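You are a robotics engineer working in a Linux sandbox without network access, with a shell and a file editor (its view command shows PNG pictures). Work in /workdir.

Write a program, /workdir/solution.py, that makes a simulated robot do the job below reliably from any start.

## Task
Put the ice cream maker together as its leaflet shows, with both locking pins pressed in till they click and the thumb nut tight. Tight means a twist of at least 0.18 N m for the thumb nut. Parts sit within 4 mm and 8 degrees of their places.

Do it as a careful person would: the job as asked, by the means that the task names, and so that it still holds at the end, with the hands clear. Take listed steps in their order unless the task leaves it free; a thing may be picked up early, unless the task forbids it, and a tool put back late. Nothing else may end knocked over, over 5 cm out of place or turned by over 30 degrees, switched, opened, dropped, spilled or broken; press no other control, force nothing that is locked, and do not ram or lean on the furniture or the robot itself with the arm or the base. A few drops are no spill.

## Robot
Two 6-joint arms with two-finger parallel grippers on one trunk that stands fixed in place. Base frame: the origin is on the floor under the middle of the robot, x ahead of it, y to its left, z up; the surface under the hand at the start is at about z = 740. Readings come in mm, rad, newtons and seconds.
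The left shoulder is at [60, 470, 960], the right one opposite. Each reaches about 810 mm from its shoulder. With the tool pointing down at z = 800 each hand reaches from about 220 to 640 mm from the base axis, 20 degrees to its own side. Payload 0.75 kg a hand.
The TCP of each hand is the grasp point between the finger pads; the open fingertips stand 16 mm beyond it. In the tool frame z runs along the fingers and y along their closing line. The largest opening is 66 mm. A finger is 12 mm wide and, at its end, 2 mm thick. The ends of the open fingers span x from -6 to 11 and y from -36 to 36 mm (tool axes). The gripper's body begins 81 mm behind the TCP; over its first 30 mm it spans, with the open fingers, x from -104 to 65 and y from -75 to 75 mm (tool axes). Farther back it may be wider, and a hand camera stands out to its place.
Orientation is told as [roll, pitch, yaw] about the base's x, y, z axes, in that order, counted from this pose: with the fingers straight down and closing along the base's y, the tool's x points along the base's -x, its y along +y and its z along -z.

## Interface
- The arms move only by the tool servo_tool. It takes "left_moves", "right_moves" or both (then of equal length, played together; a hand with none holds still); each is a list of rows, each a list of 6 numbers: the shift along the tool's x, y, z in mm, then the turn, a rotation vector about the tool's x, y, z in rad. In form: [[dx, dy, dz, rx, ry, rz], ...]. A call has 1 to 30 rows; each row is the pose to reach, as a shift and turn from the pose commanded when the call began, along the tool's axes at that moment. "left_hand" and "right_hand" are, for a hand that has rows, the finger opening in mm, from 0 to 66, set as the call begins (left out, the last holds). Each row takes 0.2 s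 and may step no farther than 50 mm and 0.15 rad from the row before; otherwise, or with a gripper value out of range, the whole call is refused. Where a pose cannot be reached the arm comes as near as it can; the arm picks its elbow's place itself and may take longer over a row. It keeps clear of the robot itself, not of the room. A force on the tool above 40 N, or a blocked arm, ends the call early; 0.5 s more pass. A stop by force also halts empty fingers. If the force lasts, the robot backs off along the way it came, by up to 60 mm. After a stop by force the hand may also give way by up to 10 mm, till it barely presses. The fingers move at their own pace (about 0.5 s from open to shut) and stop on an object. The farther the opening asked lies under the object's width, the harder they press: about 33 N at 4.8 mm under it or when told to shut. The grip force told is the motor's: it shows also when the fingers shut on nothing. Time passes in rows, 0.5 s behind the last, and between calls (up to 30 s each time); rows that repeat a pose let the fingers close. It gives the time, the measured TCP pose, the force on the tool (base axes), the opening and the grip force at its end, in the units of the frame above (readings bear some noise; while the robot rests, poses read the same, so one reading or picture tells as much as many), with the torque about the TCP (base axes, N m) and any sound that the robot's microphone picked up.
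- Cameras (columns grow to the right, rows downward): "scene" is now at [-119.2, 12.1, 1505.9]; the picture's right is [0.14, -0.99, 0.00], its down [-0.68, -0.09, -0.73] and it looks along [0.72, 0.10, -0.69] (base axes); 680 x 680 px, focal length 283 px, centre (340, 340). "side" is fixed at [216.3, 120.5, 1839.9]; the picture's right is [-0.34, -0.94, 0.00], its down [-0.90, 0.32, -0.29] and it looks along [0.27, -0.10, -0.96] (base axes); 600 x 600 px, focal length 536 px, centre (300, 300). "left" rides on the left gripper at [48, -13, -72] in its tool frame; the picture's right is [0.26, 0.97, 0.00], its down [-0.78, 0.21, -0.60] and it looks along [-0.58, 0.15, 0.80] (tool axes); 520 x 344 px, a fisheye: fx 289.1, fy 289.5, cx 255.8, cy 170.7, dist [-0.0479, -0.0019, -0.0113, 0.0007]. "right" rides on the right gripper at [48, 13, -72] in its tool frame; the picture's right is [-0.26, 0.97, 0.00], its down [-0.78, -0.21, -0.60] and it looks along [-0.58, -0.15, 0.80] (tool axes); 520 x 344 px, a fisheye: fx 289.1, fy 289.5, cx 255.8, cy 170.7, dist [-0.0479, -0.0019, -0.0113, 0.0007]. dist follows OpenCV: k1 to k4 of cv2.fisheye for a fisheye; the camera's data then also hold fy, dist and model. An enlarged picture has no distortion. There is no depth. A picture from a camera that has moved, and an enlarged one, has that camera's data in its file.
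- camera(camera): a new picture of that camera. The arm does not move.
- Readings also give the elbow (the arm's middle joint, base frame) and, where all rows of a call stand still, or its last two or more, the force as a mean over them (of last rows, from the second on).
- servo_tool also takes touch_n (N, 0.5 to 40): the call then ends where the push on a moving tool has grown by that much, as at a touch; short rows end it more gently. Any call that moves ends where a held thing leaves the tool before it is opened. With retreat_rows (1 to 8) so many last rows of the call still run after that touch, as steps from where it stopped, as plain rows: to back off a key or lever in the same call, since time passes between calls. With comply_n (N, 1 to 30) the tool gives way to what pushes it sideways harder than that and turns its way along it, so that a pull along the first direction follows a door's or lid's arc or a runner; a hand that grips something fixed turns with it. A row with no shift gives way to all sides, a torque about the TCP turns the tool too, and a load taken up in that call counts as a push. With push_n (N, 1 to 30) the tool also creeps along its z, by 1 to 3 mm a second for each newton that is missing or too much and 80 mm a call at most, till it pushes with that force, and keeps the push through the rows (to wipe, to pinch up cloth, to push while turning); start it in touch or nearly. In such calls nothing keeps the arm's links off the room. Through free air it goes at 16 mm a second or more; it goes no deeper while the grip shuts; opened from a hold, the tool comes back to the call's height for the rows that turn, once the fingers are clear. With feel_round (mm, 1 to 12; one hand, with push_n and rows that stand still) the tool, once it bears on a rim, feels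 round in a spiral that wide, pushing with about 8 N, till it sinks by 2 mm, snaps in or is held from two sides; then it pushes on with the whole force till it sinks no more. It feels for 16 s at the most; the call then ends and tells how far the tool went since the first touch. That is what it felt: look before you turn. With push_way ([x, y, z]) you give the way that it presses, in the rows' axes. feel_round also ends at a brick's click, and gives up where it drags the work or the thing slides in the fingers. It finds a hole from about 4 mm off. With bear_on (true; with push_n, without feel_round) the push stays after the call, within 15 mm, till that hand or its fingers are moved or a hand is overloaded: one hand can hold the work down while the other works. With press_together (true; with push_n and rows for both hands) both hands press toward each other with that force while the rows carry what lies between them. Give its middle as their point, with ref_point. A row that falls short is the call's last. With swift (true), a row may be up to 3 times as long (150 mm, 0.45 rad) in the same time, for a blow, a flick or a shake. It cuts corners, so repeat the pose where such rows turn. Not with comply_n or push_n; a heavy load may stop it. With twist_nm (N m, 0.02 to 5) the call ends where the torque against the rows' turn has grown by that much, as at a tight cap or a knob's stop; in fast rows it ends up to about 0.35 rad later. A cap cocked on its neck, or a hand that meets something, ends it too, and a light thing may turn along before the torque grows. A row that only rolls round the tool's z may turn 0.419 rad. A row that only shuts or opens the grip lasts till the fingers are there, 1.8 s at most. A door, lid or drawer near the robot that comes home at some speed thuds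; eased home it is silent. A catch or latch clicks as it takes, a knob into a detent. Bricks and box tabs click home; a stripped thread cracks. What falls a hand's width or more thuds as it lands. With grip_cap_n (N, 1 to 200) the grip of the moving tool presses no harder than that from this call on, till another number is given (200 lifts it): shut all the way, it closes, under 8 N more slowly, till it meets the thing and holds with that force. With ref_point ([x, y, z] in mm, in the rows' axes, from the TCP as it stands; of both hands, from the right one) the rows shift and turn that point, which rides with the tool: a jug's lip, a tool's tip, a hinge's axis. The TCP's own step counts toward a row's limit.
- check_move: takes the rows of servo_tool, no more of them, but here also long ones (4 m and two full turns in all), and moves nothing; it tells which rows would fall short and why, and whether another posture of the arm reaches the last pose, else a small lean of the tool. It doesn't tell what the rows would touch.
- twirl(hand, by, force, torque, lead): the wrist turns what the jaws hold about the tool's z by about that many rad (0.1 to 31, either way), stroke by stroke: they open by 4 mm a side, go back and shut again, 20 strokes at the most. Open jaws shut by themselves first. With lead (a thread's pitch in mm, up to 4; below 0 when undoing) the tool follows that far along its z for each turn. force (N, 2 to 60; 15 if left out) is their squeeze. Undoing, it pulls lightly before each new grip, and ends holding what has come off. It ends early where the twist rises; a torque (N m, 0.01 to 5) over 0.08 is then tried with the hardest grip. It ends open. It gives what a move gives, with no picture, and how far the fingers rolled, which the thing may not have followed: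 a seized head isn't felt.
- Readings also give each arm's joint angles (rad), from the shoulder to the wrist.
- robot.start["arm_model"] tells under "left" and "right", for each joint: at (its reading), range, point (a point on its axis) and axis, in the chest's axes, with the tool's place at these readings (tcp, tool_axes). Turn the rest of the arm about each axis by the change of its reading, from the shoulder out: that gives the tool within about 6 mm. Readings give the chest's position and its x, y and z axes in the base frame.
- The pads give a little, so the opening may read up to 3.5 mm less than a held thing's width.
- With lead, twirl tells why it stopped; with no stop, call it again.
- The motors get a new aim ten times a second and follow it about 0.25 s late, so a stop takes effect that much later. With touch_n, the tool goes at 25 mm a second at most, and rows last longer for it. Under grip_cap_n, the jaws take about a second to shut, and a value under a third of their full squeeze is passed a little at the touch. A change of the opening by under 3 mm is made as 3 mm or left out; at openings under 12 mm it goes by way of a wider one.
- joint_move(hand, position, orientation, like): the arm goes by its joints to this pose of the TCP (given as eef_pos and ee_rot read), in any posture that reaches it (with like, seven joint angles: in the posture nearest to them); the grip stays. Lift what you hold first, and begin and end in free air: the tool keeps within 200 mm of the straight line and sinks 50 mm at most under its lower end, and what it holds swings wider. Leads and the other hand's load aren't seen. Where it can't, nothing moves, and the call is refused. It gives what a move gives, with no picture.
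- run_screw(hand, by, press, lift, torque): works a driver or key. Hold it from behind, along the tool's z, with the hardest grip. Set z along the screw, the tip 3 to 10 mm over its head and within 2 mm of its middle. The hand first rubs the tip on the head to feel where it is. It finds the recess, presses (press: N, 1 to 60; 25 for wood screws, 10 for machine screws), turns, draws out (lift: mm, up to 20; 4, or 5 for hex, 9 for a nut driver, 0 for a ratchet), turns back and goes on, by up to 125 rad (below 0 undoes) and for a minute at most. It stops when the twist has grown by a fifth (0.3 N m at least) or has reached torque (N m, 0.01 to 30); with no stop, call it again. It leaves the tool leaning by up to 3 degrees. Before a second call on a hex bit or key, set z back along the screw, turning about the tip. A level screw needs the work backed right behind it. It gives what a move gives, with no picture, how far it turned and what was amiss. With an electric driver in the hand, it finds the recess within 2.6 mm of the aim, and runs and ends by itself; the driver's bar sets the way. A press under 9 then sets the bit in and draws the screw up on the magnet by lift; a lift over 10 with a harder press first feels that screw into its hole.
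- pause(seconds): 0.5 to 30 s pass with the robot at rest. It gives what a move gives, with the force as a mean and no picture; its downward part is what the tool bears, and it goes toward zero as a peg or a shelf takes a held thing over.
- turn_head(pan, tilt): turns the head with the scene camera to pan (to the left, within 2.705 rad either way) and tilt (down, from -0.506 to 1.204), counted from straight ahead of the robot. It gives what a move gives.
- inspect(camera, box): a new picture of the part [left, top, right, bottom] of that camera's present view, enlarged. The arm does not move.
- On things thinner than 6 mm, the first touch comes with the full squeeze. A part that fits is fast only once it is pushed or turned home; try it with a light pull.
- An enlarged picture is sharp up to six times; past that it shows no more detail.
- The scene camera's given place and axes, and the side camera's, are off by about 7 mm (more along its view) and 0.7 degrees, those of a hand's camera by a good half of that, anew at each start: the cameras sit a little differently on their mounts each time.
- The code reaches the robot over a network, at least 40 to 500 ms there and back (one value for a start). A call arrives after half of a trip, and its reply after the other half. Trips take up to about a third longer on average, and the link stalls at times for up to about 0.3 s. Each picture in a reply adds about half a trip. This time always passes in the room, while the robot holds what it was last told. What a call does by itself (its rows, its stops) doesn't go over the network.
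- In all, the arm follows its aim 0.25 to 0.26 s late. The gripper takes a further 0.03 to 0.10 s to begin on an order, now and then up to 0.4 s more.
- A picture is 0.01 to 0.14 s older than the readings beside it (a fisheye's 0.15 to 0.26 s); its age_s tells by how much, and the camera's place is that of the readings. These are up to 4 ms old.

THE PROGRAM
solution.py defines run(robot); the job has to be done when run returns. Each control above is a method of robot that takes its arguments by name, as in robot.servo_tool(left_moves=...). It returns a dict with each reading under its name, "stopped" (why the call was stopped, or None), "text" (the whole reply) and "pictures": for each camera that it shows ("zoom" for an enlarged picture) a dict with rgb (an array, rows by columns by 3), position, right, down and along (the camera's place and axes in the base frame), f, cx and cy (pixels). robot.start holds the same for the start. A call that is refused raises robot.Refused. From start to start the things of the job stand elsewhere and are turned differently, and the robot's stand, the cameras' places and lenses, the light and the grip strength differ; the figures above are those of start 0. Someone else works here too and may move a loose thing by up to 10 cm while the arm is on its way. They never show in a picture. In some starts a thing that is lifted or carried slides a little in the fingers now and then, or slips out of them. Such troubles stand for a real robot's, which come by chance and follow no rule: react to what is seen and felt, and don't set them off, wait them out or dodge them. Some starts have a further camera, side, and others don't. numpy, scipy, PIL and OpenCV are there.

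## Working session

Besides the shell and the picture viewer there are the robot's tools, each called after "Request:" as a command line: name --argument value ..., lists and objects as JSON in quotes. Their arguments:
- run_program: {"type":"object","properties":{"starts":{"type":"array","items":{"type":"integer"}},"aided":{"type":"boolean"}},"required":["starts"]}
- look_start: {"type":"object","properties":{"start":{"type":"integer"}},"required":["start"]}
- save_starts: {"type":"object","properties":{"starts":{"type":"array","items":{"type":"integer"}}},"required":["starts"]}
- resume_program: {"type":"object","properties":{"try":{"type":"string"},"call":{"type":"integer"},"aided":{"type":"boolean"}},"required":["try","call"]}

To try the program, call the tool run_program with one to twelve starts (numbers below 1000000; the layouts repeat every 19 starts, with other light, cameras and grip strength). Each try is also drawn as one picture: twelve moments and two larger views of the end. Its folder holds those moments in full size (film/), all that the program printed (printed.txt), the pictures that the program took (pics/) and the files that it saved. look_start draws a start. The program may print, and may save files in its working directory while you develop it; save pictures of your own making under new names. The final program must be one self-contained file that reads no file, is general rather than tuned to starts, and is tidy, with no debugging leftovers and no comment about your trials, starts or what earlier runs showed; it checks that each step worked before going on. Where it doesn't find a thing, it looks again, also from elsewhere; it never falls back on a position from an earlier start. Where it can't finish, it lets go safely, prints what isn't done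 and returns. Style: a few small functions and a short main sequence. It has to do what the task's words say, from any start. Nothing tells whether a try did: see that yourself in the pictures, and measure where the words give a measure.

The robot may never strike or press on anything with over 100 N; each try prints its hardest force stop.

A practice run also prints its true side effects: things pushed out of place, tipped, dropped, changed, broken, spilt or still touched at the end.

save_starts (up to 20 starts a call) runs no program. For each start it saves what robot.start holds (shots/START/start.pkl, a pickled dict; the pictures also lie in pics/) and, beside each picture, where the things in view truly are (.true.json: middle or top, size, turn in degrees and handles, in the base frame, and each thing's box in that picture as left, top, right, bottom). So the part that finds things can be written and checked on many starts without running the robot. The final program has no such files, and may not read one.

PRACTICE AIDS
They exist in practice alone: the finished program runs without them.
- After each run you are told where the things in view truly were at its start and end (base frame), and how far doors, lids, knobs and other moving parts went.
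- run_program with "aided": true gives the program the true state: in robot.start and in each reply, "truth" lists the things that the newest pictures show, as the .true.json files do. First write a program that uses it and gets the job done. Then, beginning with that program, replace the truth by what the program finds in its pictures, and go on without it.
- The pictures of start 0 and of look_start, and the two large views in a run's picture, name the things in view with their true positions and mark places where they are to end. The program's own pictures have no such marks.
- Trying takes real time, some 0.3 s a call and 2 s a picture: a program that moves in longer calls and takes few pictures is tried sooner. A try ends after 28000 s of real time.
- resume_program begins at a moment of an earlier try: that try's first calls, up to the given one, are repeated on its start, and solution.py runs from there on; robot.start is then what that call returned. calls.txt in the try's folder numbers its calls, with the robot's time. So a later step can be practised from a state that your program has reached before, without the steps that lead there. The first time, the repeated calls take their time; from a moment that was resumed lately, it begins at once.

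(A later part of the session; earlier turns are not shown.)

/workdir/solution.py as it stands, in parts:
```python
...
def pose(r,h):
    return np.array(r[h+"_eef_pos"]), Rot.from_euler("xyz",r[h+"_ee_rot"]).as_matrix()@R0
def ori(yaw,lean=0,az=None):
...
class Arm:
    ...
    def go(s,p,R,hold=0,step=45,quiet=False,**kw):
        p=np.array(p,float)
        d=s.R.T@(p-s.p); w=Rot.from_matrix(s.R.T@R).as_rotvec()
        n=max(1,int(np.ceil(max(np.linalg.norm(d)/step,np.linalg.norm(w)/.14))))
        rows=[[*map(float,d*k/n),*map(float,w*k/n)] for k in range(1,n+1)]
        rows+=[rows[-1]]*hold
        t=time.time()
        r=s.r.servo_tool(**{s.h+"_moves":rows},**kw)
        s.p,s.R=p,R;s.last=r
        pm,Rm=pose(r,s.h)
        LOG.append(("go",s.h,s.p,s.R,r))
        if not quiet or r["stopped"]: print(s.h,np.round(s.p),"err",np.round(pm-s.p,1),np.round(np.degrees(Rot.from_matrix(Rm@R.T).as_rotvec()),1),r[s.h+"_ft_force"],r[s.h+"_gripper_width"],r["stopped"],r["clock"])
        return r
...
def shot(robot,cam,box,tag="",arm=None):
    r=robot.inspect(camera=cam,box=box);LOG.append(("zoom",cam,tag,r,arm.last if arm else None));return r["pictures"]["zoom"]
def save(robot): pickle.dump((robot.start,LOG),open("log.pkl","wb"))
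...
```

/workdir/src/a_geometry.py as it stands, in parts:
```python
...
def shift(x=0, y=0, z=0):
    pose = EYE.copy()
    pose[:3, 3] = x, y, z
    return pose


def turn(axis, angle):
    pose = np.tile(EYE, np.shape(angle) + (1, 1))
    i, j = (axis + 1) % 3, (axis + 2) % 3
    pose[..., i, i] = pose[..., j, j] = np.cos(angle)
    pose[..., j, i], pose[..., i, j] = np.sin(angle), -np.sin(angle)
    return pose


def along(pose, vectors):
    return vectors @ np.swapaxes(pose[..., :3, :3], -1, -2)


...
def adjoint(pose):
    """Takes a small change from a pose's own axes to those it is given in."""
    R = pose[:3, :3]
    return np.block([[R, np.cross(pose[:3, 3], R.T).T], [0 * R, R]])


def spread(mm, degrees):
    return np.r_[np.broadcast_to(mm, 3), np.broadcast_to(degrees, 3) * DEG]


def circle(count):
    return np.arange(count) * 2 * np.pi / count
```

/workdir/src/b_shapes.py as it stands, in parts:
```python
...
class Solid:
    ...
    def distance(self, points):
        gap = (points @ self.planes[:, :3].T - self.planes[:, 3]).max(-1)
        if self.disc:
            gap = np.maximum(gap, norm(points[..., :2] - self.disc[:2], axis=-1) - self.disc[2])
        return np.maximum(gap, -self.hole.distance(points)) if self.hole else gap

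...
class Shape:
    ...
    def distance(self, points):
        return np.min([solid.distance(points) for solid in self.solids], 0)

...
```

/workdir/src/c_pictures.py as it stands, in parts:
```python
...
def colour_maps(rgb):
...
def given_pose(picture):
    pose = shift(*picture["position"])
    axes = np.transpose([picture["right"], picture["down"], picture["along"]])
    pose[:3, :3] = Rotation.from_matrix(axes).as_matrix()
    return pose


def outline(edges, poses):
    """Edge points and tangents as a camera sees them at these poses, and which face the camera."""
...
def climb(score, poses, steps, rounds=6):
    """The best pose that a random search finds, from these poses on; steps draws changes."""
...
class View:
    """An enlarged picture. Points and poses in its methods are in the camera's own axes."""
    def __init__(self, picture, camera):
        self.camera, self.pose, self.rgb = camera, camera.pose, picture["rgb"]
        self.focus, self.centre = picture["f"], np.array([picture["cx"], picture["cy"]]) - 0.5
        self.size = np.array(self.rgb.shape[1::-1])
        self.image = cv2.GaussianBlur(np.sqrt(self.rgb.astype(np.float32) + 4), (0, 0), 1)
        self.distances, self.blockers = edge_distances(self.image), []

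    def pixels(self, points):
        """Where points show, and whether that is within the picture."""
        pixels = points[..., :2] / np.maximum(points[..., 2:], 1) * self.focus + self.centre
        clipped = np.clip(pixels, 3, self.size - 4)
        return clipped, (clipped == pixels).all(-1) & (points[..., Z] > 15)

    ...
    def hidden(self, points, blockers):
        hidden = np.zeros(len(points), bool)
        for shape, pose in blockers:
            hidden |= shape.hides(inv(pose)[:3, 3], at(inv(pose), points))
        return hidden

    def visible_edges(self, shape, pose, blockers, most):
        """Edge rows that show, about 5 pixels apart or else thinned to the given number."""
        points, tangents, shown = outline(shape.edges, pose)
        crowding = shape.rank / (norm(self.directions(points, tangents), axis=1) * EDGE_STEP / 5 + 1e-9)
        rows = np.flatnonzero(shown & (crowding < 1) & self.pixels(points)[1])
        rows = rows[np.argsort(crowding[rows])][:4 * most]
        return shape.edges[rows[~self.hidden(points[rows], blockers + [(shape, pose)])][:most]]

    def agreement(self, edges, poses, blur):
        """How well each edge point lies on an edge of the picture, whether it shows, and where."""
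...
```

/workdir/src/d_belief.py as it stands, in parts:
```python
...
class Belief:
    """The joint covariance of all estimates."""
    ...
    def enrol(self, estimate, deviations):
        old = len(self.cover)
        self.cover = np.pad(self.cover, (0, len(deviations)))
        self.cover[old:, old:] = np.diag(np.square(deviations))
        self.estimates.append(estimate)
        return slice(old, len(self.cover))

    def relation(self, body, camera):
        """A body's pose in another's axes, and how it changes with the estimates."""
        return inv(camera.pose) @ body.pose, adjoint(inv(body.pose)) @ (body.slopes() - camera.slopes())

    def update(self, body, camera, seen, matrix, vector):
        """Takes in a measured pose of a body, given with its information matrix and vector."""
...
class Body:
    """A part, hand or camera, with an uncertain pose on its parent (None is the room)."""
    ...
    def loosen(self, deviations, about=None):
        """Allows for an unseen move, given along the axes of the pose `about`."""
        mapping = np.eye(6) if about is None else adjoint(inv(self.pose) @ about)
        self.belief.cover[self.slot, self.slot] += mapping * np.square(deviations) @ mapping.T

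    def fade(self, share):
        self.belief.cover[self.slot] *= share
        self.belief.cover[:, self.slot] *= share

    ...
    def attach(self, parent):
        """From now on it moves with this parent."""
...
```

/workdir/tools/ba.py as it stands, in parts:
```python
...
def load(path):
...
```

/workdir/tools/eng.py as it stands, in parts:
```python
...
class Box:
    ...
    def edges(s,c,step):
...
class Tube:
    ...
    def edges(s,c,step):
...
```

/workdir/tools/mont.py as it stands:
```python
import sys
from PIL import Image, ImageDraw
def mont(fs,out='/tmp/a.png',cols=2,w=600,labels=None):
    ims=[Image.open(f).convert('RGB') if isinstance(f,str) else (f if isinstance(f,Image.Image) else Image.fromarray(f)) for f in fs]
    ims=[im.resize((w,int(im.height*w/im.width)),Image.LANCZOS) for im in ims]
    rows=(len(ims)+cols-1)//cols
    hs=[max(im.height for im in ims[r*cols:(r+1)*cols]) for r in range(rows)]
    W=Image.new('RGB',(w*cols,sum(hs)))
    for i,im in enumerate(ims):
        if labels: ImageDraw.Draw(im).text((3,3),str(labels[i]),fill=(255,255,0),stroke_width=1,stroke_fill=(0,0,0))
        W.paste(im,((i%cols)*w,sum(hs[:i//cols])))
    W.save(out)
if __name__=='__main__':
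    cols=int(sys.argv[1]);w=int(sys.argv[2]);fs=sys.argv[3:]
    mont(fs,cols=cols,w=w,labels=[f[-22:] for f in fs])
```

```bash
cd /workdir && cat > src/e_arm.py <<'E'
# ---------------------------------------------------------------- arms

UPPER, LOWER, WRIST, BEND = 305.85, 300, 199.8, 0.19596
LOWEST = np.array([-3.0, -1.75, 0.3, -2.4, 0.3, -3.0])
HIGHEST = np.array([3.0, 1.2, 2.9, 2.4, 2.1, 3.0])
DOWN = turn(Y, np.pi)
SAG = np.array([0, 0.04, 0.35, 0, 0, 0]) * DEG
LAGS = np.array([[-0.19, -0.2, -0.26, -0.2, -0.3, -0.2], [0.19, 1.8, 0.75, 0.3, 0.58, 0.33]]) * DEG
LENS = np.array([0.0007, -0.0113, -0.0019, -0.0479, 1])


def orientation(angles):
    return exp(np.r_[0, 0, 0, Rotation.from_euler("xyz", angles).as_rotvec()]) @ DOWN


class Arm:
    """One arm: its kinematics with the estimated errors of its joints, and its moves."""

    def __init__(self, robot, belief, name):
        self.robot, self.belief, self.name = robot, belief, name
        self.side = 1 if name == "left" else -1
        self.shoulder = shift(60, 470 * self.side, 960)
        self.errors = np.r_[np.zeros(6), SAG]
        self.slot = belief.enrol(self, np.array([1, 1, 1.5, 2, 2, 2.5, 0, 0.05, 0.1, 0.3, 0.3, 0]) * DEG)
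        self.hand = Body(belief, name, PALM, self)
        self.fingers = [Body(belief, "finger", shape, self.hand) for shape in FINGERS]
        self.joints, self.lags, self.command, self.load = np.zeros(6), LAGS.copy(), None, None
        self.read(robot.start)
        self.mount = inv(self.chain(self.joints)[-1]) @ given_pose(robot.start["pictures"][name])
        self.camera = Body(belief, name, None, self.hand, self.mount, spread(2.5, 0.35))

    def chain(self, joints):
        """The poses of the six joints and of the tool."""
        base, lift, elbow, twist, wrist, roll = np.moveaxis(joints, -1, 0)
        poses = [self.shoulder @ turn(Z, base)]
        for step in (turn(Y, lift + BEND), shift(z=UPPER) @ turn(Y, elbow - BEND), shift(z=LOWER) @ turn(Z, twist),
                     turn(Y, wrist), turn(Z, roll), shift(z=WRIST)):
            poses.append(poses[-1] @ step)
        return np.array(poses)

    def solve(self, poses):
        """The joint angles for tool poses; those out of reach get a stretched elbow."""
        wrist = at(inv(self.shoulder) @ poses, [0, 0, -WRIST])
        x, y, z = np.moveaxis(wrist, -1, 0)
        elbow = np.arccos(np.clip((x * x + y * y + z * z - UPPER ** 2 - LOWER ** 2) / (2 * UPPER * LOWER), -1, 1))
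        lift = np.arctan2(np.hypot(x, y), z) - np.arctan2(LOWER * np.sin(elbow), UPPER + LOWER * np.cos(elbow))
        base = np.arctan2(y, x)
        rest = turn(Y, -lift - elbow) @ turn(Z, -base) @ poses
        return np.stack([base, lift - BEND, elbow + BEND, np.arctan2(rest[..., Y, Z], rest[..., X, Z]),
                         np.arccos(np.clip(rest[..., Z, Z], -1, 1)), np.arctan2(rest[..., Z, Y], -rest[..., Z, X])], -1)

    def axes(self, joints):
        """For each joint, the small change of the tool's pose that turning it makes."""
        poses = self.chain(joints)[:6]
        axes = poses[range(6), :3, [Z, Y, Y, Z, Y, Z]]
        return np.c_[np.cross(poses[:, :3, 3], axes), axes].T

    def torques(self, joints):
        """Roughly what the arm's weight puts on each joint, in N m."""
        poses, axes = self.chain(joints), self.axes(joints)
        masses = ((2, 0.8, poses[2, :3, 3]), (3, 0.6, poses[3, :3, 3]), (6, 0.65, at(poses[6], [0, 0, -105])))
        return sum(-0.00981 * kg * (np.arange(6) < carriers) * (axes[Z] + np.cross(axes[3:].T, place)[:, Z])
                   for carriers, kg, place in masses)

    def error(self, joints):
        return self.errors[:6] + self.errors[6:] * self.torques(joints)

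    @property
    def pose(self):
        return self.chain(self.joints + self.error(self.joints))[-1]

    def slopes(self):
        slopes, axes = np.zeros((6, len(self.belief.cover))), self.axes(self.joints + self.error(self.joints))
        slopes[:, self.slot] = np.c_[axes, axes * self.torques(self.joints)]
        return slopes

    def correct(self, change):
        self.errors = self.errors + change

    def read(self, reply):
        """Takes in the readings after a move. What the joints' errors leave unexplained changes with it."""
        joints = self.solve(shift(*reply[self.name + "_eef_pos"]) @ orientation(reply[self.name + "_ee_rot"]))
        share = np.exp(-norm(joints - self.joints) / 0.6 - 0.03)
        self.hand.local = exp(share * log(self.hand.local))
        self.hand.fade(share)
        self.hand.loosen(spread(0.7, 0.15) * np.sqrt(1 - share ** 2))
        self.joints, self.opening = joints, reply[self.name + "_gripper_width"]
        for side, finger in zip((-1, 1), self.fingers):
            finger.put(self.hand.pose @ shift(y=side * self.opening / 2), self.hand, spread(0.25, 0.1))

    def blockers(self):
        return [(body.shape, body.pose) for body in [self.hand] + self.fingers] + [(FOREARM, self.chain(self.joints)[3])]


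E
cat > src/f_bench.py <<'E'
# ---------------------------------------------------------------- seeing

GOOD_FIT = 0.5


def resting_poses(shape, count, tilts, lift):
    """Random poses on the table or a little over it; tilts lists means and spreads in degrees."""
    mean, deviation = np.transpose(tilts)[:, rng.integers(len(tilts), size=1000)]
    spins = rng.uniform(-np.pi, np.pi, (2, 1000))
    if shape in (PACK, BAR, CRANK):
        spins[1] = np.round(spins[1] / (np.pi / 2)) * np.pi / 2
    poses = turn(Z, spins[0]) @ turn(X, rng.normal(mean, deviation) * DEG) @ turn(Z, spins[1]) @ shift(*-shape.middle)
    poses[:, Z, 3] -= at(poses, shape.skin)[..., Z].min(1)
    poses = np.resize(poses, (count, 4, 4))
    poses[:, :3, 3] += rng.uniform([180, -620, TABLE - 2], [720, 620, TABLE + lift], (count, 3))
    return poses


class Evidence:
    """What one view tells for or against poses of a shape, leaving out what known things cover."""

    def __init__(self, view, shape, known):
        self.view, self.shape = view, shape
        self.edges = shape.edges[np.argsort(shape.rank)[:150]]
        self.colour = colour_maps(view.rgb).get(shape.colour)
        grid = np.mgrid[2:view.size[Y]:4, 2:view.size[X]:4][::-1]
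        rays = np.c_[(grid.reshape(2, -1).T - view.centre) / view.focus, np.ones(grid[0].size)]
        reach = (view.pose[Z, 3] - TABLE - 13) / np.maximum(-along(view.pose, rays)[:, 2:], 0.1)
        covered = view.hidden(rays * reach, view.blockers + [(s, inv(view.pose) @ pose) for s, pose in known])
        covered = cv2.resize(covered.reshape(grid[0].shape).astype(np.uint8), view.size)
        self.free = cv2.dilate(covered, np.ones((5, 5))) == 0

    def lookup(self, points):
        pixels, inside = self.view.pixels(points)
        column, row = np.moveaxis(np.rint(pixels).astype(int), -1, 0)
        return (row, column), inside & self.free[row, column]

    def of_colour(self, poses):
        if self.colour is None:
            return np.zeros(len(poses))
        where, free = self.lookup(at(inv(self.view.pose) @ poses, self.shape.spots))
        return ((self.colour[where] - 0.45) * free).mean(1)

    def of_edges(self, poses, blur):
        agree, shown, points = self.view.agreement(self.edges, inv(self.view.pose) @ poses, blur)
        chance = 0.22 + 0.035 * blur
        return ((agree - chance) * shown * self.lookup(points)[1]).sum(1) / np.maximum(shown.sum(1), 60)


class Bench:
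    """The robot and the things in front of it."""

    def __init__(self, robot):
        self.robot, self.belief, self.parts = robot, Belief(), []
        self.arms = [Arm(robot, self.belief, name) for name in ("left", "right")]
        self.scene = Body(self.belief, "scene", None, None, given_pose(robot.start["pictures"]["scene"]), spread(7, 0.7))

    def view(self, picture, camera):
        for arm in self.arms:
            if camera is arm.camera:
                arm.joints = arm.solve(given_pose(picture) @ inv(arm.mount))
        view = View(picture, camera)
        view.blockers = [(shape, inv(view.pose) @ pose) for arm in self.arms for shape, pose in arm.blockers()]
        return view

    def track(self, view, body):
        """Corrects the estimates by where the view shows a body. Gives the quality of the fit."""
        expected, slopes = self.belief.relation(body, view.camera)
        cover = slopes @ self.belief.cover @ slopes.T + np.diag(spread(0.2, 0.2) ** 2)
        others = [(part.shape, inv(view.camera.pose) @ part.pose) for part in self.parts if part is not body]
        others += [blocker for blocker in view.blockers if blocker[0] is not body.shape]
        seen, matrix, vector, quality = view.fit(body.shape, expected, cover, others)
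        if quality and quality > GOOD_FIT:
            self.belief.update(body, view.camera, seen, matrix, vector)
            view.pose = view.camera.pose
        return quality

    def detect(self, views, shape, tilts, lift, known):
        """The pose of a shape that these views speak for most, and how much they do."""
        evidence = [Evidence(view, shape, [(part.shape, part.pose) for part in known]) for view in views]
        tilting = max(deviation for _, deviation in tilts) > 0
        centre = shift(*shape.middle)

        def colour(poses):
            return sum(each.of_colour(poses) for each in evidence)

        def score(poses, scale):
            middles = at(poses, shape.middle)
            clash = sum(np.maximum(0, 2 - part.shape.distance(at(inv(part.pose), middles))) for part in known)
            clash += np.maximum(0, abs(at(poses, shape.skin[::5])[..., Z].min(1) - TABLE - lift / 2) - lift / 2 - 6)
            return 0.5 * colour(poses) + sum(each.of_edges(poses, max(2, 8 * scale)) for each in evidence) - 0.05 * clash

        def steps(count):
            tilt = 180 / shape.radius
            return rng.normal(size=(count, 6)) * spread([4, 4, 3], [tilt * tilting, tilt * tilting, tilt]) @ adjoint(centre).T

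        poses = resting_poses(shape, 150000, tilts, lift)
        return climb(score, poses[np.argsort(-colour(poses))[:5000]], steps, 8)


E
cat > tools/build.py <<'E'
import glob,sys
src=''.join(open(f).read() for f in sorted(glob.glob('/workdir/src/[a-z]_*.py')))
open('/workdir/sol.py','w').write(src)
extra=''.join('\n\n'+open(f).read() for f in sys.argv[1:])
open('/workdir/solution.py','w').write(src+extra)
E
cat > tools/dbg.py <<'E'
import sys,pickle,time
sys.path[:0]=['/workdir','/workdir/tools']
from sol import *
import sol
from mont import mont
np.set_printoptions(precision=2,suppress=True,linewidth=170)
NAMES={"ice cream tub":TUB,"ice pack":PACK,"cream can":CAN,"cream can lid":LID,"cross bar":BAR,"hand crank":CRANK,"locking pin":PIN,"thumb nut":NUT,"dasher":DASHER,"ice pack tray":PACK_TRAY,"cream can tray":CAN_TRAY}
def overlay(view,items,scale=1,blockers=None):
    im=cv2.resize(view.rgb,None,fx=scale,fy=scale,interpolation=cv2.INTER_CUBIC)
    L=[(s,inv(view.pose)@p) for s,p in items]
    for i,(s,p) in enumerate(L):
        E=view.visible_edges(s,p,L[:i]+L[i+1:]+[b for b in view.blockers if b[0] is not s],700)
        if len(E)==0: continue
        for u in view.pixels(outline(E,p)[0])[0]: cv2.circle(im,tuple(int(x) for x in ((u+.5)*scale-.5)*8),7,(0,255,0),-1,cv2.LINE_AA,3)
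    return im
class Fake:
    def __init__(s,st): s.start=st
E
cat > t1.py <<'E'
import sys; sys.path.insert(0,'tools')
from dbg import *
UP=[(0,0)]
for s in map(int,sys.argv[1:]):
    st,L=pickle.load(open(f'runs/006_start{s}/log.pkl','rb'))
    Zs=[e for e in L if e[0]=='zoom'];b=Bench(Fake(st))
    for a in b.arms: a.read(Zs[0][4])
    t=time.time();V=[b.view(e[3]['pictures']['zoom'],b.scene) for e in Zs[:3]];print('views',time.time()-t)
    for name,tilts,lift in [("ice cream tub",UP,2),("ice pack tray",UP,2),("cream can tray",UP,2),("cream can",UP,8),("dasher",UP,8),("cream can lid",UP,8),("cross bar",[(0,3),(0,15)],18),("hand crank",UP,8)]+[("ice pack",UP,8)]*4+[("locking pin",[(105,8),(90,10),(0,8)],10)]*2+[("thumb nut",[(0,0),(0,25)],10)]:
        t=time.time();sh=NAMES[name];p,sc=b.detect(V,sh,tilts,lift,b.parts)
        c=at(p,sh.middle);tr=min((x for x in st['truth'] if x['name']==name),key=lambda x:norm(x['centre']-c),default=None)
        print(s,name,'%.2f'%sc,c-tr['centre'] if tr else None,round(np.degrees(np.arctan2(p[1,0],p[0,0]))),tr and tr['yaw'],round(np.degrees(np.arccos(p[2,2]))),tr and tr['tilt'],'%.1fs'%(time.time()-t))
        b.parts.append(Body(b.belief,name,sh,None,p))
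    mont([overlay(v,[(p.shape,p.pose) for p in b.parts]) for v in V],cols=3,w=640)
E
python3 tools/build.py && python3 t1.py 20
```

```text
views 0.7221574783325195
20 ice cream tub 0.85 [-14.26   8.99  -6.08] 14 -166.0 0 0 2.0s
20 ice pack tray 0.59 [-19.19   5.55  -0.22] 0 -90.0 0 0 2.1s
20 cream can tray 0.87 [-19.01  10.71  -2.71] -4 -94.0 0 0 1.7s
20 cream can 1.46 [ -9.74   8.8  -10.59] -148 -94.0 0 0 2.4s
20 dasher 0.79 [195.56 223.72  -0.11] -6 -94.0 0 0 2.3s
20 cream can lid 1.55 [-10.69   8.39 -10.19] 39 -94.0 0 0 2.2s
20 cross bar 0.84 [-13.26   9.28  -6.53] -121 59.0 5 4 2.4s
20 hand crank 0.76 [338.66 151.83  -7.8 ] -92 32.0 0 0 2.3s
20 ice pack 0.97 [ -4.46  11.91 -10.02] 0 0.0 0 0 3.2s
20 ice pack 0.79 [-11.98   8.76  -8.43] 0 0.0 0 0 3.2s/workdir/t1.py:12: RuntimeWarning: invalid value encountered in arccos
  print(s,name,'%.2f'%sc,c-tr['centre'] if tr else None,round(np.degrees(np.arctan2(p[1,0],p[0,0]))),tr and tr['yaw'],round(np.degrees(np.arccos(p[2,2]))),tr and tr['tilt'],'%.1fs'%(time.time()-t))
Traceback (most recent call last):
  File "/workdir/t1.py", line 12, in <module>
    print(s,name,'%.2f'%sc,c-tr['centre'] if tr else None,round(np.degrees(np.arctan2(p[1,0],p[0,0]))),tr and tr['yaw'],round(np.degrees(np.arccos(p[2,2]))),tr and tr['tilt'],'%.1fs'%(time.time()-t))
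                                                                                                                        ~~~~~^^^^^^^^^^^^^^^^^^^^^^^^^^^^^^^
ValueError: cannot convert float NaN to integer
```

View /tmp/a.png

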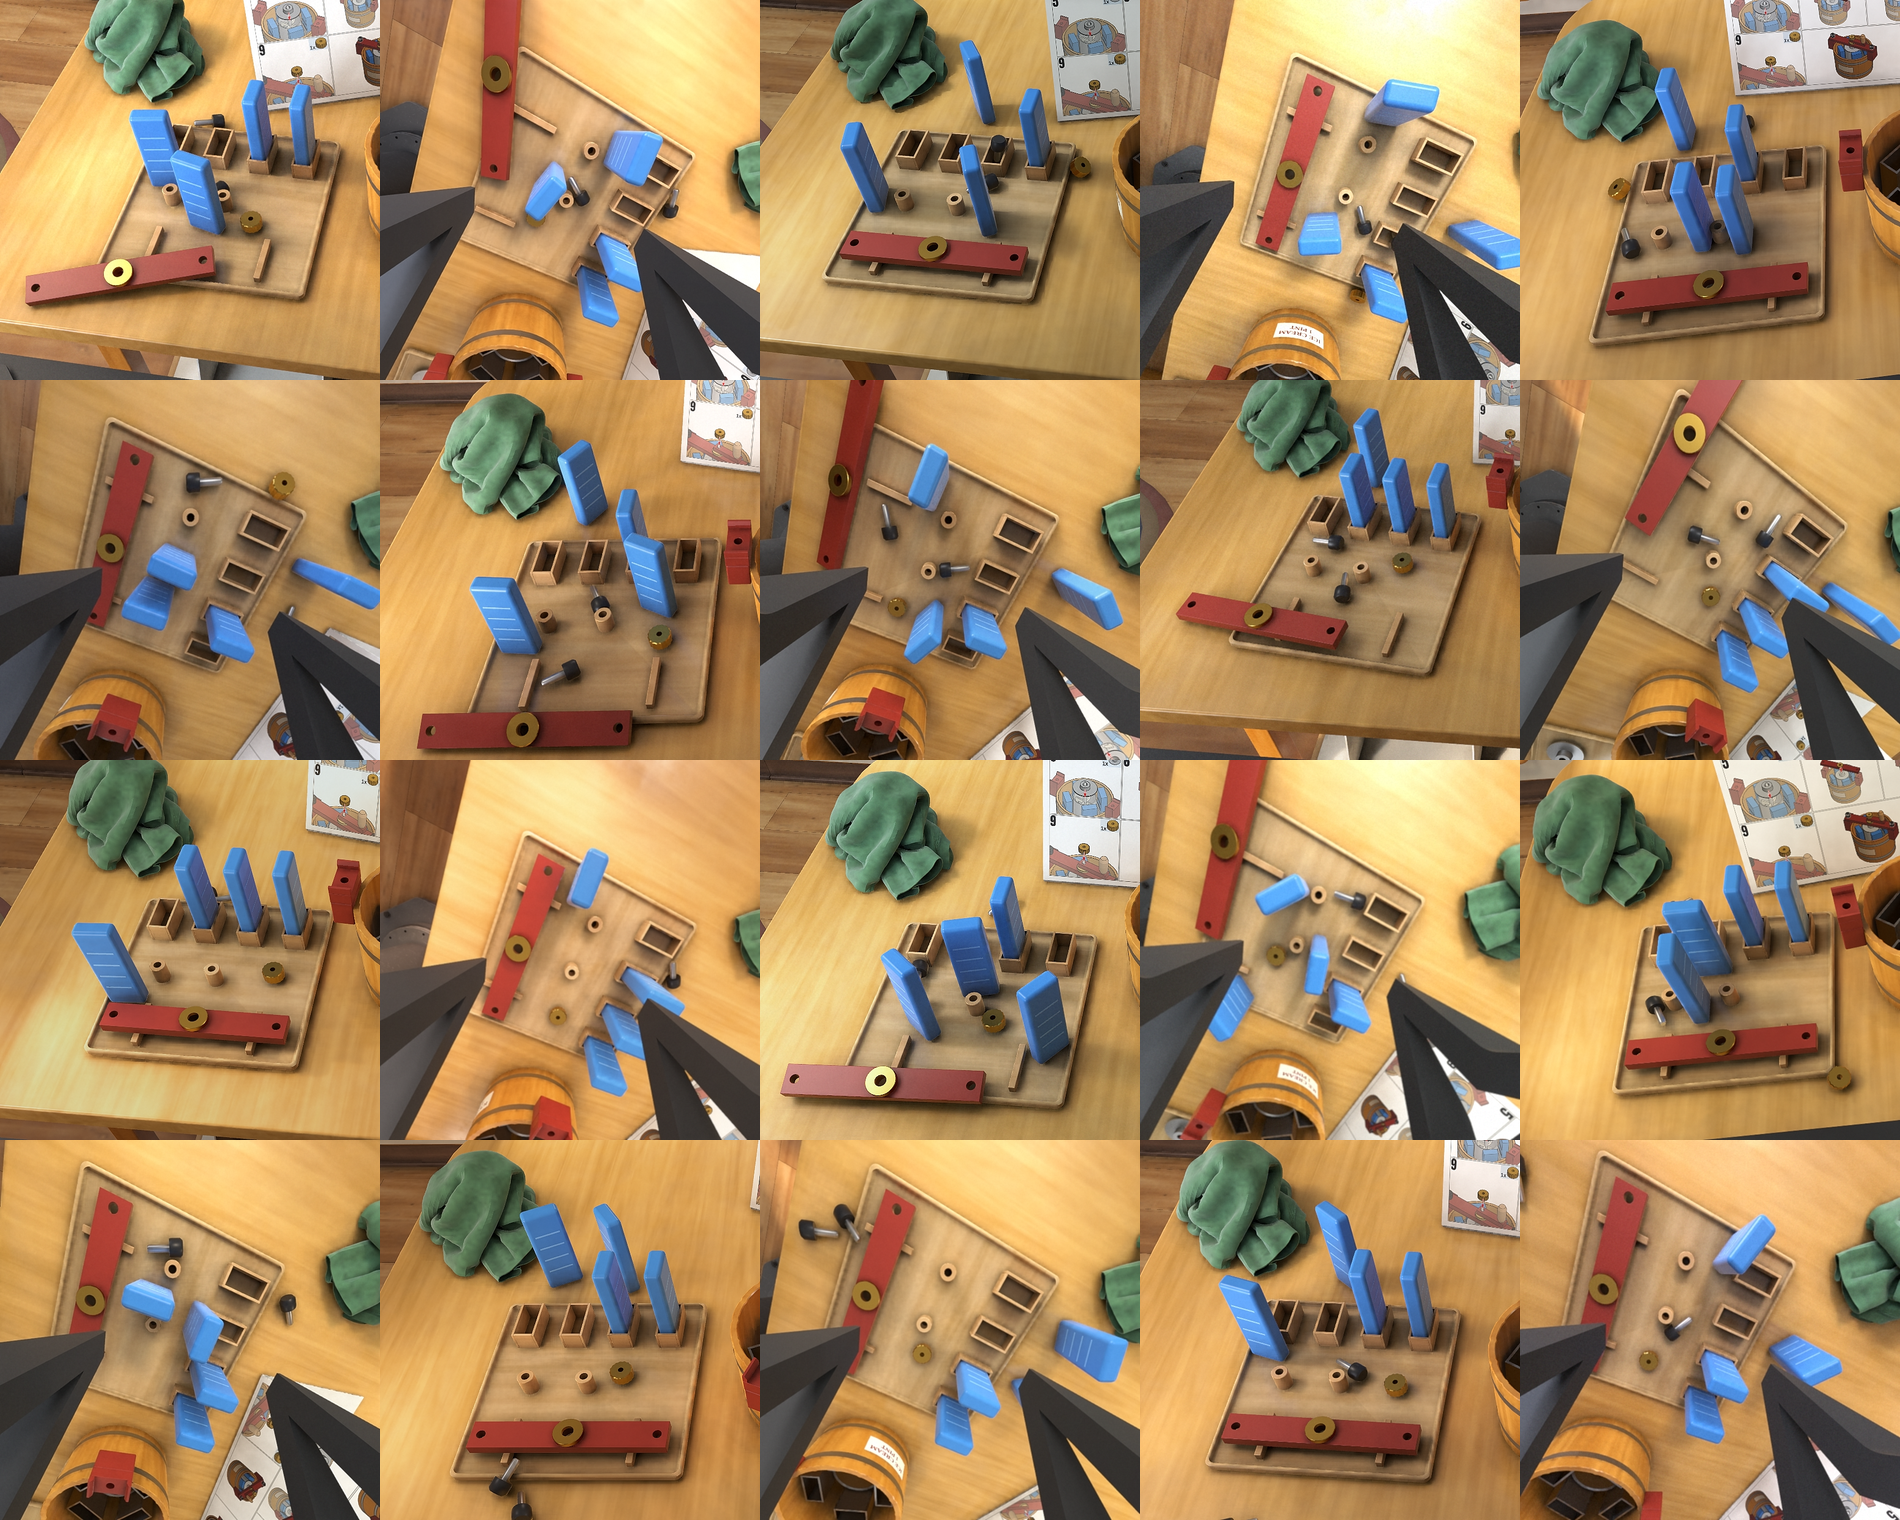

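```bash
cd /workdir && python3 - <<'E'
import re
p='src/c_pictures.py';s=open(p).read()
s=s.replace('''        self.camera, self.pose, self.rgb = camera, camera.pose, picture["rgb"]
''','''        self.camera, self.rgb = camera, picture["rgb"]
''')
s=s.replace('''    def pixels(self, points):
        """Where''','''    @property
    def pose(self):
        return self.camera.pose

    def pixels(self, points):
        """Where''')
open(p,'w').write(s)
p='src/f_bench.py';s=open(p).read()
s=s.replace("[180, -620, TABLE - 2], [720, 620, TABLE + lift]","[180, -620, TABLE - 1], [700, 620, TABLE + lift]")
s=s.replace('''        self.free = cv2.dilate(covered, np.ones((5, 5))) == 0
''','''        self.free = cv2.dilate(covered, np.ones((5, 5))) == 0
        self.clutter = cv2.blur((1 / (1 + (view.distances / 2) ** 2)).mean(0), (41, 41))
''')
s=s.replace('''        chance = 0.22 + 0.035 * blur
        return ((agree - chance) * shown * self.lookup(points)[1]).sum(1) / np.maximum(shown.sum(1), 60)
''','''        where, free = self.lookup(points)
        chance = 0.15 + self.clutter[where] * np.sqrt(blur / 2)
        return ((agree - chance) * shown * free).sum(1) / np.maximum(shown.sum(1), 60)
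''')
s=s.replace('''    def view(self, picture, camera):''','''    def view(self, picture, camera, keep=False):''')
s=s.replace('''        view = View(picture, camera)
''','''        if keep:
            camera = Body(self.belief, camera.name, parent=camera)
            camera.attach(None)
        view = View(picture, camera)
''')
s=s.replace('''            view.pose = view.camera.pose
''','')
s=s.replace('''        tilting = max(deviation for _, deviation in tilts) > 0
''','''        tilting = max(deviation for _, deviation in tilts) > 0
        poses = resting_poses(shape, 150000, tilts, lift)
''').replace('''        poses = resting_poses(shape, 150000, tilts, lift)
        return climb''','''        return climb''')
open(p,'w').write(s)
E
cat > t1.py <<'E'
import sys; sys.path.insert(0,'tools')
from dbg import *
UP=[(0,0)]
def find(b,V,name,tilts,lift):
    t=time.time();sh=NAMES[name];p,sc=b.detect(V,sh,tilts,lift,b.parts)
    tl=8*(len(tilts)>1)+.1
    if lift<3: p[2,3]=740
    x=Body(b.belief,name,sh,None,p,spread([12,12,.3] if lift<3 else 3,[tl,tl,3]));x.sc=sc;x.t=time.time()-t;b.parts.append(x)
    x.q=[b.track(v,x) for v in V];return x
for s in map(int,sys.argv[1:]):
    st,L=pickle.load(open(f'runs/006_start{s}/log.pkl','rb'))
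    Zs=[e for e in L if e[0]=='zoom'];b=Bench(Fake(st))
    for a in b.arms: a.read(Zs[0][4])
    V=[b.view(e[3]['pictures']['zoom'],b.scene) for e in Zs[:3]]
    tub=find(b,V[:1],"ice cream tub",UP,2);tr=[find(b,V[1:2],"ice pack tray",UP,2),find(b,V[2:3],"cream can tray",UP,2)]
    W=[[V[1]],[V[2]]]
    for k,a in enumerate(b.arms):
        for e in Zs[3+3*k:6+3*k][::-1]:
            a.read(e[4]);v=b.view(e[3]['pictures']['zoom'],a.camera,True);W[k].append(v);t=time.time()
            print(a.name,[round(q or -1,2) for q in [b.track(v,x) for x in a.fingers+[tub,tr[k]]]],np.degrees(a.errors[:6]),log(inv(a.mount)@a.camera.local)*[1,1,1,57,57,57],'%.1fs'%(time.time()-t))
    for k,name,tilts,lift in [(1,"cream can",UP,8),(1,"dasher",UP,8),(1,"cream can lid",UP,8),(0,"cross bar",[(0,3),(0,15)],18),(1,"hand crank",UP,8)]+[(0,"ice pack",UP,8)]*4+[(0,"locking pin",[(105,8),(90,10),(0,8)],10)]*2+[(0,"thumb nut",[(0,0),(0,25)],10)]:
        find(b,W[k],name,tilts,lift)
    T={t['name']+str(t['centre']):t for t in st['truth']}
    for x in b.parts:
        p=x.pose;c=at(p,x.shape.middle);tr=min((t for t in st['truth'] if t['name']==x.name),key=lambda t:norm(t['centre']-c),default=None)
        if tr and len(sys.argv)>2 and norm(c-tr['centre'])<6 and x.sc>.3: continue
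        print(s,x.name,'%.2f'%x.sc,c-tr['centre'] if tr else None,round(np.degrees(np.arctan2(p[1,0],p[0,0]))),tr and tr['yaw'],round(np.degrees(np.arccos(min(1,p[2,2])))),tr and tr['tilt'],[round(q or -1,2) for q in x.q],'%.1fs'%x.t)
    mont([overlay(v,[(p.shape,p.pose) for p in b.parts]) for v in W[0]+W[1]],cols=4,w=480)
E
python3 tools/build.py && python3 t1.py 20
```

```text
left [np.float64(0.97), np.float64(0.97), np.float64(0.79), np.float64(0.16)] [ 1.11 -0.98 -0.38 -3.16  1.35 -0.05] [ 0.35  2.03  4.71 -0.51 -0.36  0.1 ] 0.9s
left [np.float64(0.98), np.float64(0.97), np.float64(0.76), np.float64(0.42)] [ 0.82 -0.68 -0.96 -2.77  1.62 -0.54] [ 0.52  1.99  4.68 -0.52 -0.45  0.09] 0.4s
left [np.float64(0.83), np.float64(0.8), np.float64(0.92), np.float64(0.47)] [ 0.86 -0.65 -0.99 -2.81  1.41 -0.49] [ 0.54  2.09  4.62 -0.46 -0.46  0.06] 0.4s
right [np.float64(0.87), np.float64(0.95), np.float64(0.83), np.float64(0.84)] [ 1.01 -0.82 -0.58 -0.06 -2.29  2.17] [ 0.44  2.23  6.83 -0.48  0.01 -0.06] 0.6s
right [np.float64(0.96), np.float64(1.0), np.float64(0.81), np.float64(0.86)] [ 1.   -0.8  -0.01 -0.15 -2.47  2.06] [ 0.36  1.96  7.11 -0.52  0.09 -0.05] 0.2s
right [np.float64(0.95), np.float64(0.97), -1, np.float64(0.91)] [ 0.96 -0.6  -0.24 -0.19 -2.58  1.97] [ 0.27  1.96  7.1  -0.5   0.16 -0.02] 0.2s
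20 ice cream tub 0.54 [-0.58  4.57 -0.33] 15 -166.0 0 0 [np.float64(0.76)] 1.1s
20 ice pack tray 0.16 [ -17.66 -254.32    0.4 ] -90 -90.0 0 0 [np.float64(0.4)] 0.9s
20 cream can tray 0.45 [ 3.62  3.19 -0.21] -3 -94.0 0 0 [np.float64(0.83)] 0.9s
20 cream can 2.11 [2.62 4.13 1.11] -85 -94.0 0 0 [np.float64(0.84), -1, np.float64(0.8), np.float64(0.89)] 3.4s
20 dasher 1.20 [3.85 4.22 0.23] 87 -94.0 0 0 [np.float64(0.86), -1, np.float64(0.79), np.float64(0.71)] 3.1s
20 cream can lid 2.21 [1.99 2.51 1.03] 119 -94.0 0 0 [np.float64(0.77), -1, np.float64(0.8), np.float64(0.91)] 2.7s
20 cross bar 2.32 [-4.58  3.92  1.05] -120 59.0 4 4 [np.float64(0.95), -1, np.float64(0.81), np.float64(0.83)] 2.8s
20 hand crank 1.99 [3.78 2.39 0.31] 33 32.0 0 0 [np.float64(0.93), -1, np.float64(0.88), np.float64(0.74)] 2.8s
20 ice pack 2.36 [-2.34  4.69  1.55] 1 0.0 0 0 [np.float64(0.81), np.float64(0.67), np.float64(0.71), np.float64(0.89)] 4.2s
20 ice pack 2.07 [-3.12  4.57  1.71] -179 0.0 0 0 [np.float64(0.83), -1, np.float64(0.93), np.float64(0.65)] 4.3s
20 ice pack 2.05 [-4.01  4.67  2.18] 1 0.0 0 0 [np.float64(0.78), -1, np.float64(0.81), np.float64(0.88)] 4.1s
20 ice pack 0.61 [-9.16  3.29  7.23] 5 -177.0 0 0 [np.float64(1.0), -1, -1, -1] 4.3s
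20 locking pin 1.28 [-6.75  7.33  7.3 ] -70 49.0 76 77 [-1, -1, np.float64(0.92), np.float64(0.88)] 4.1s
20 locking pin 1.12 [35.51 36.86  3.73] -112 49.0 112 77 [np.float64(0.76), -1, np.float64(0.5), np.float64(0.5)] 3.8s
20 thumb nut 2.39 [-2.33  3.53  0.33] -155 180.0 6 0 [np.float64(1.0), np.float64(0.92), np.float64(0.79), np.float64(0.82)] 3.3s
```

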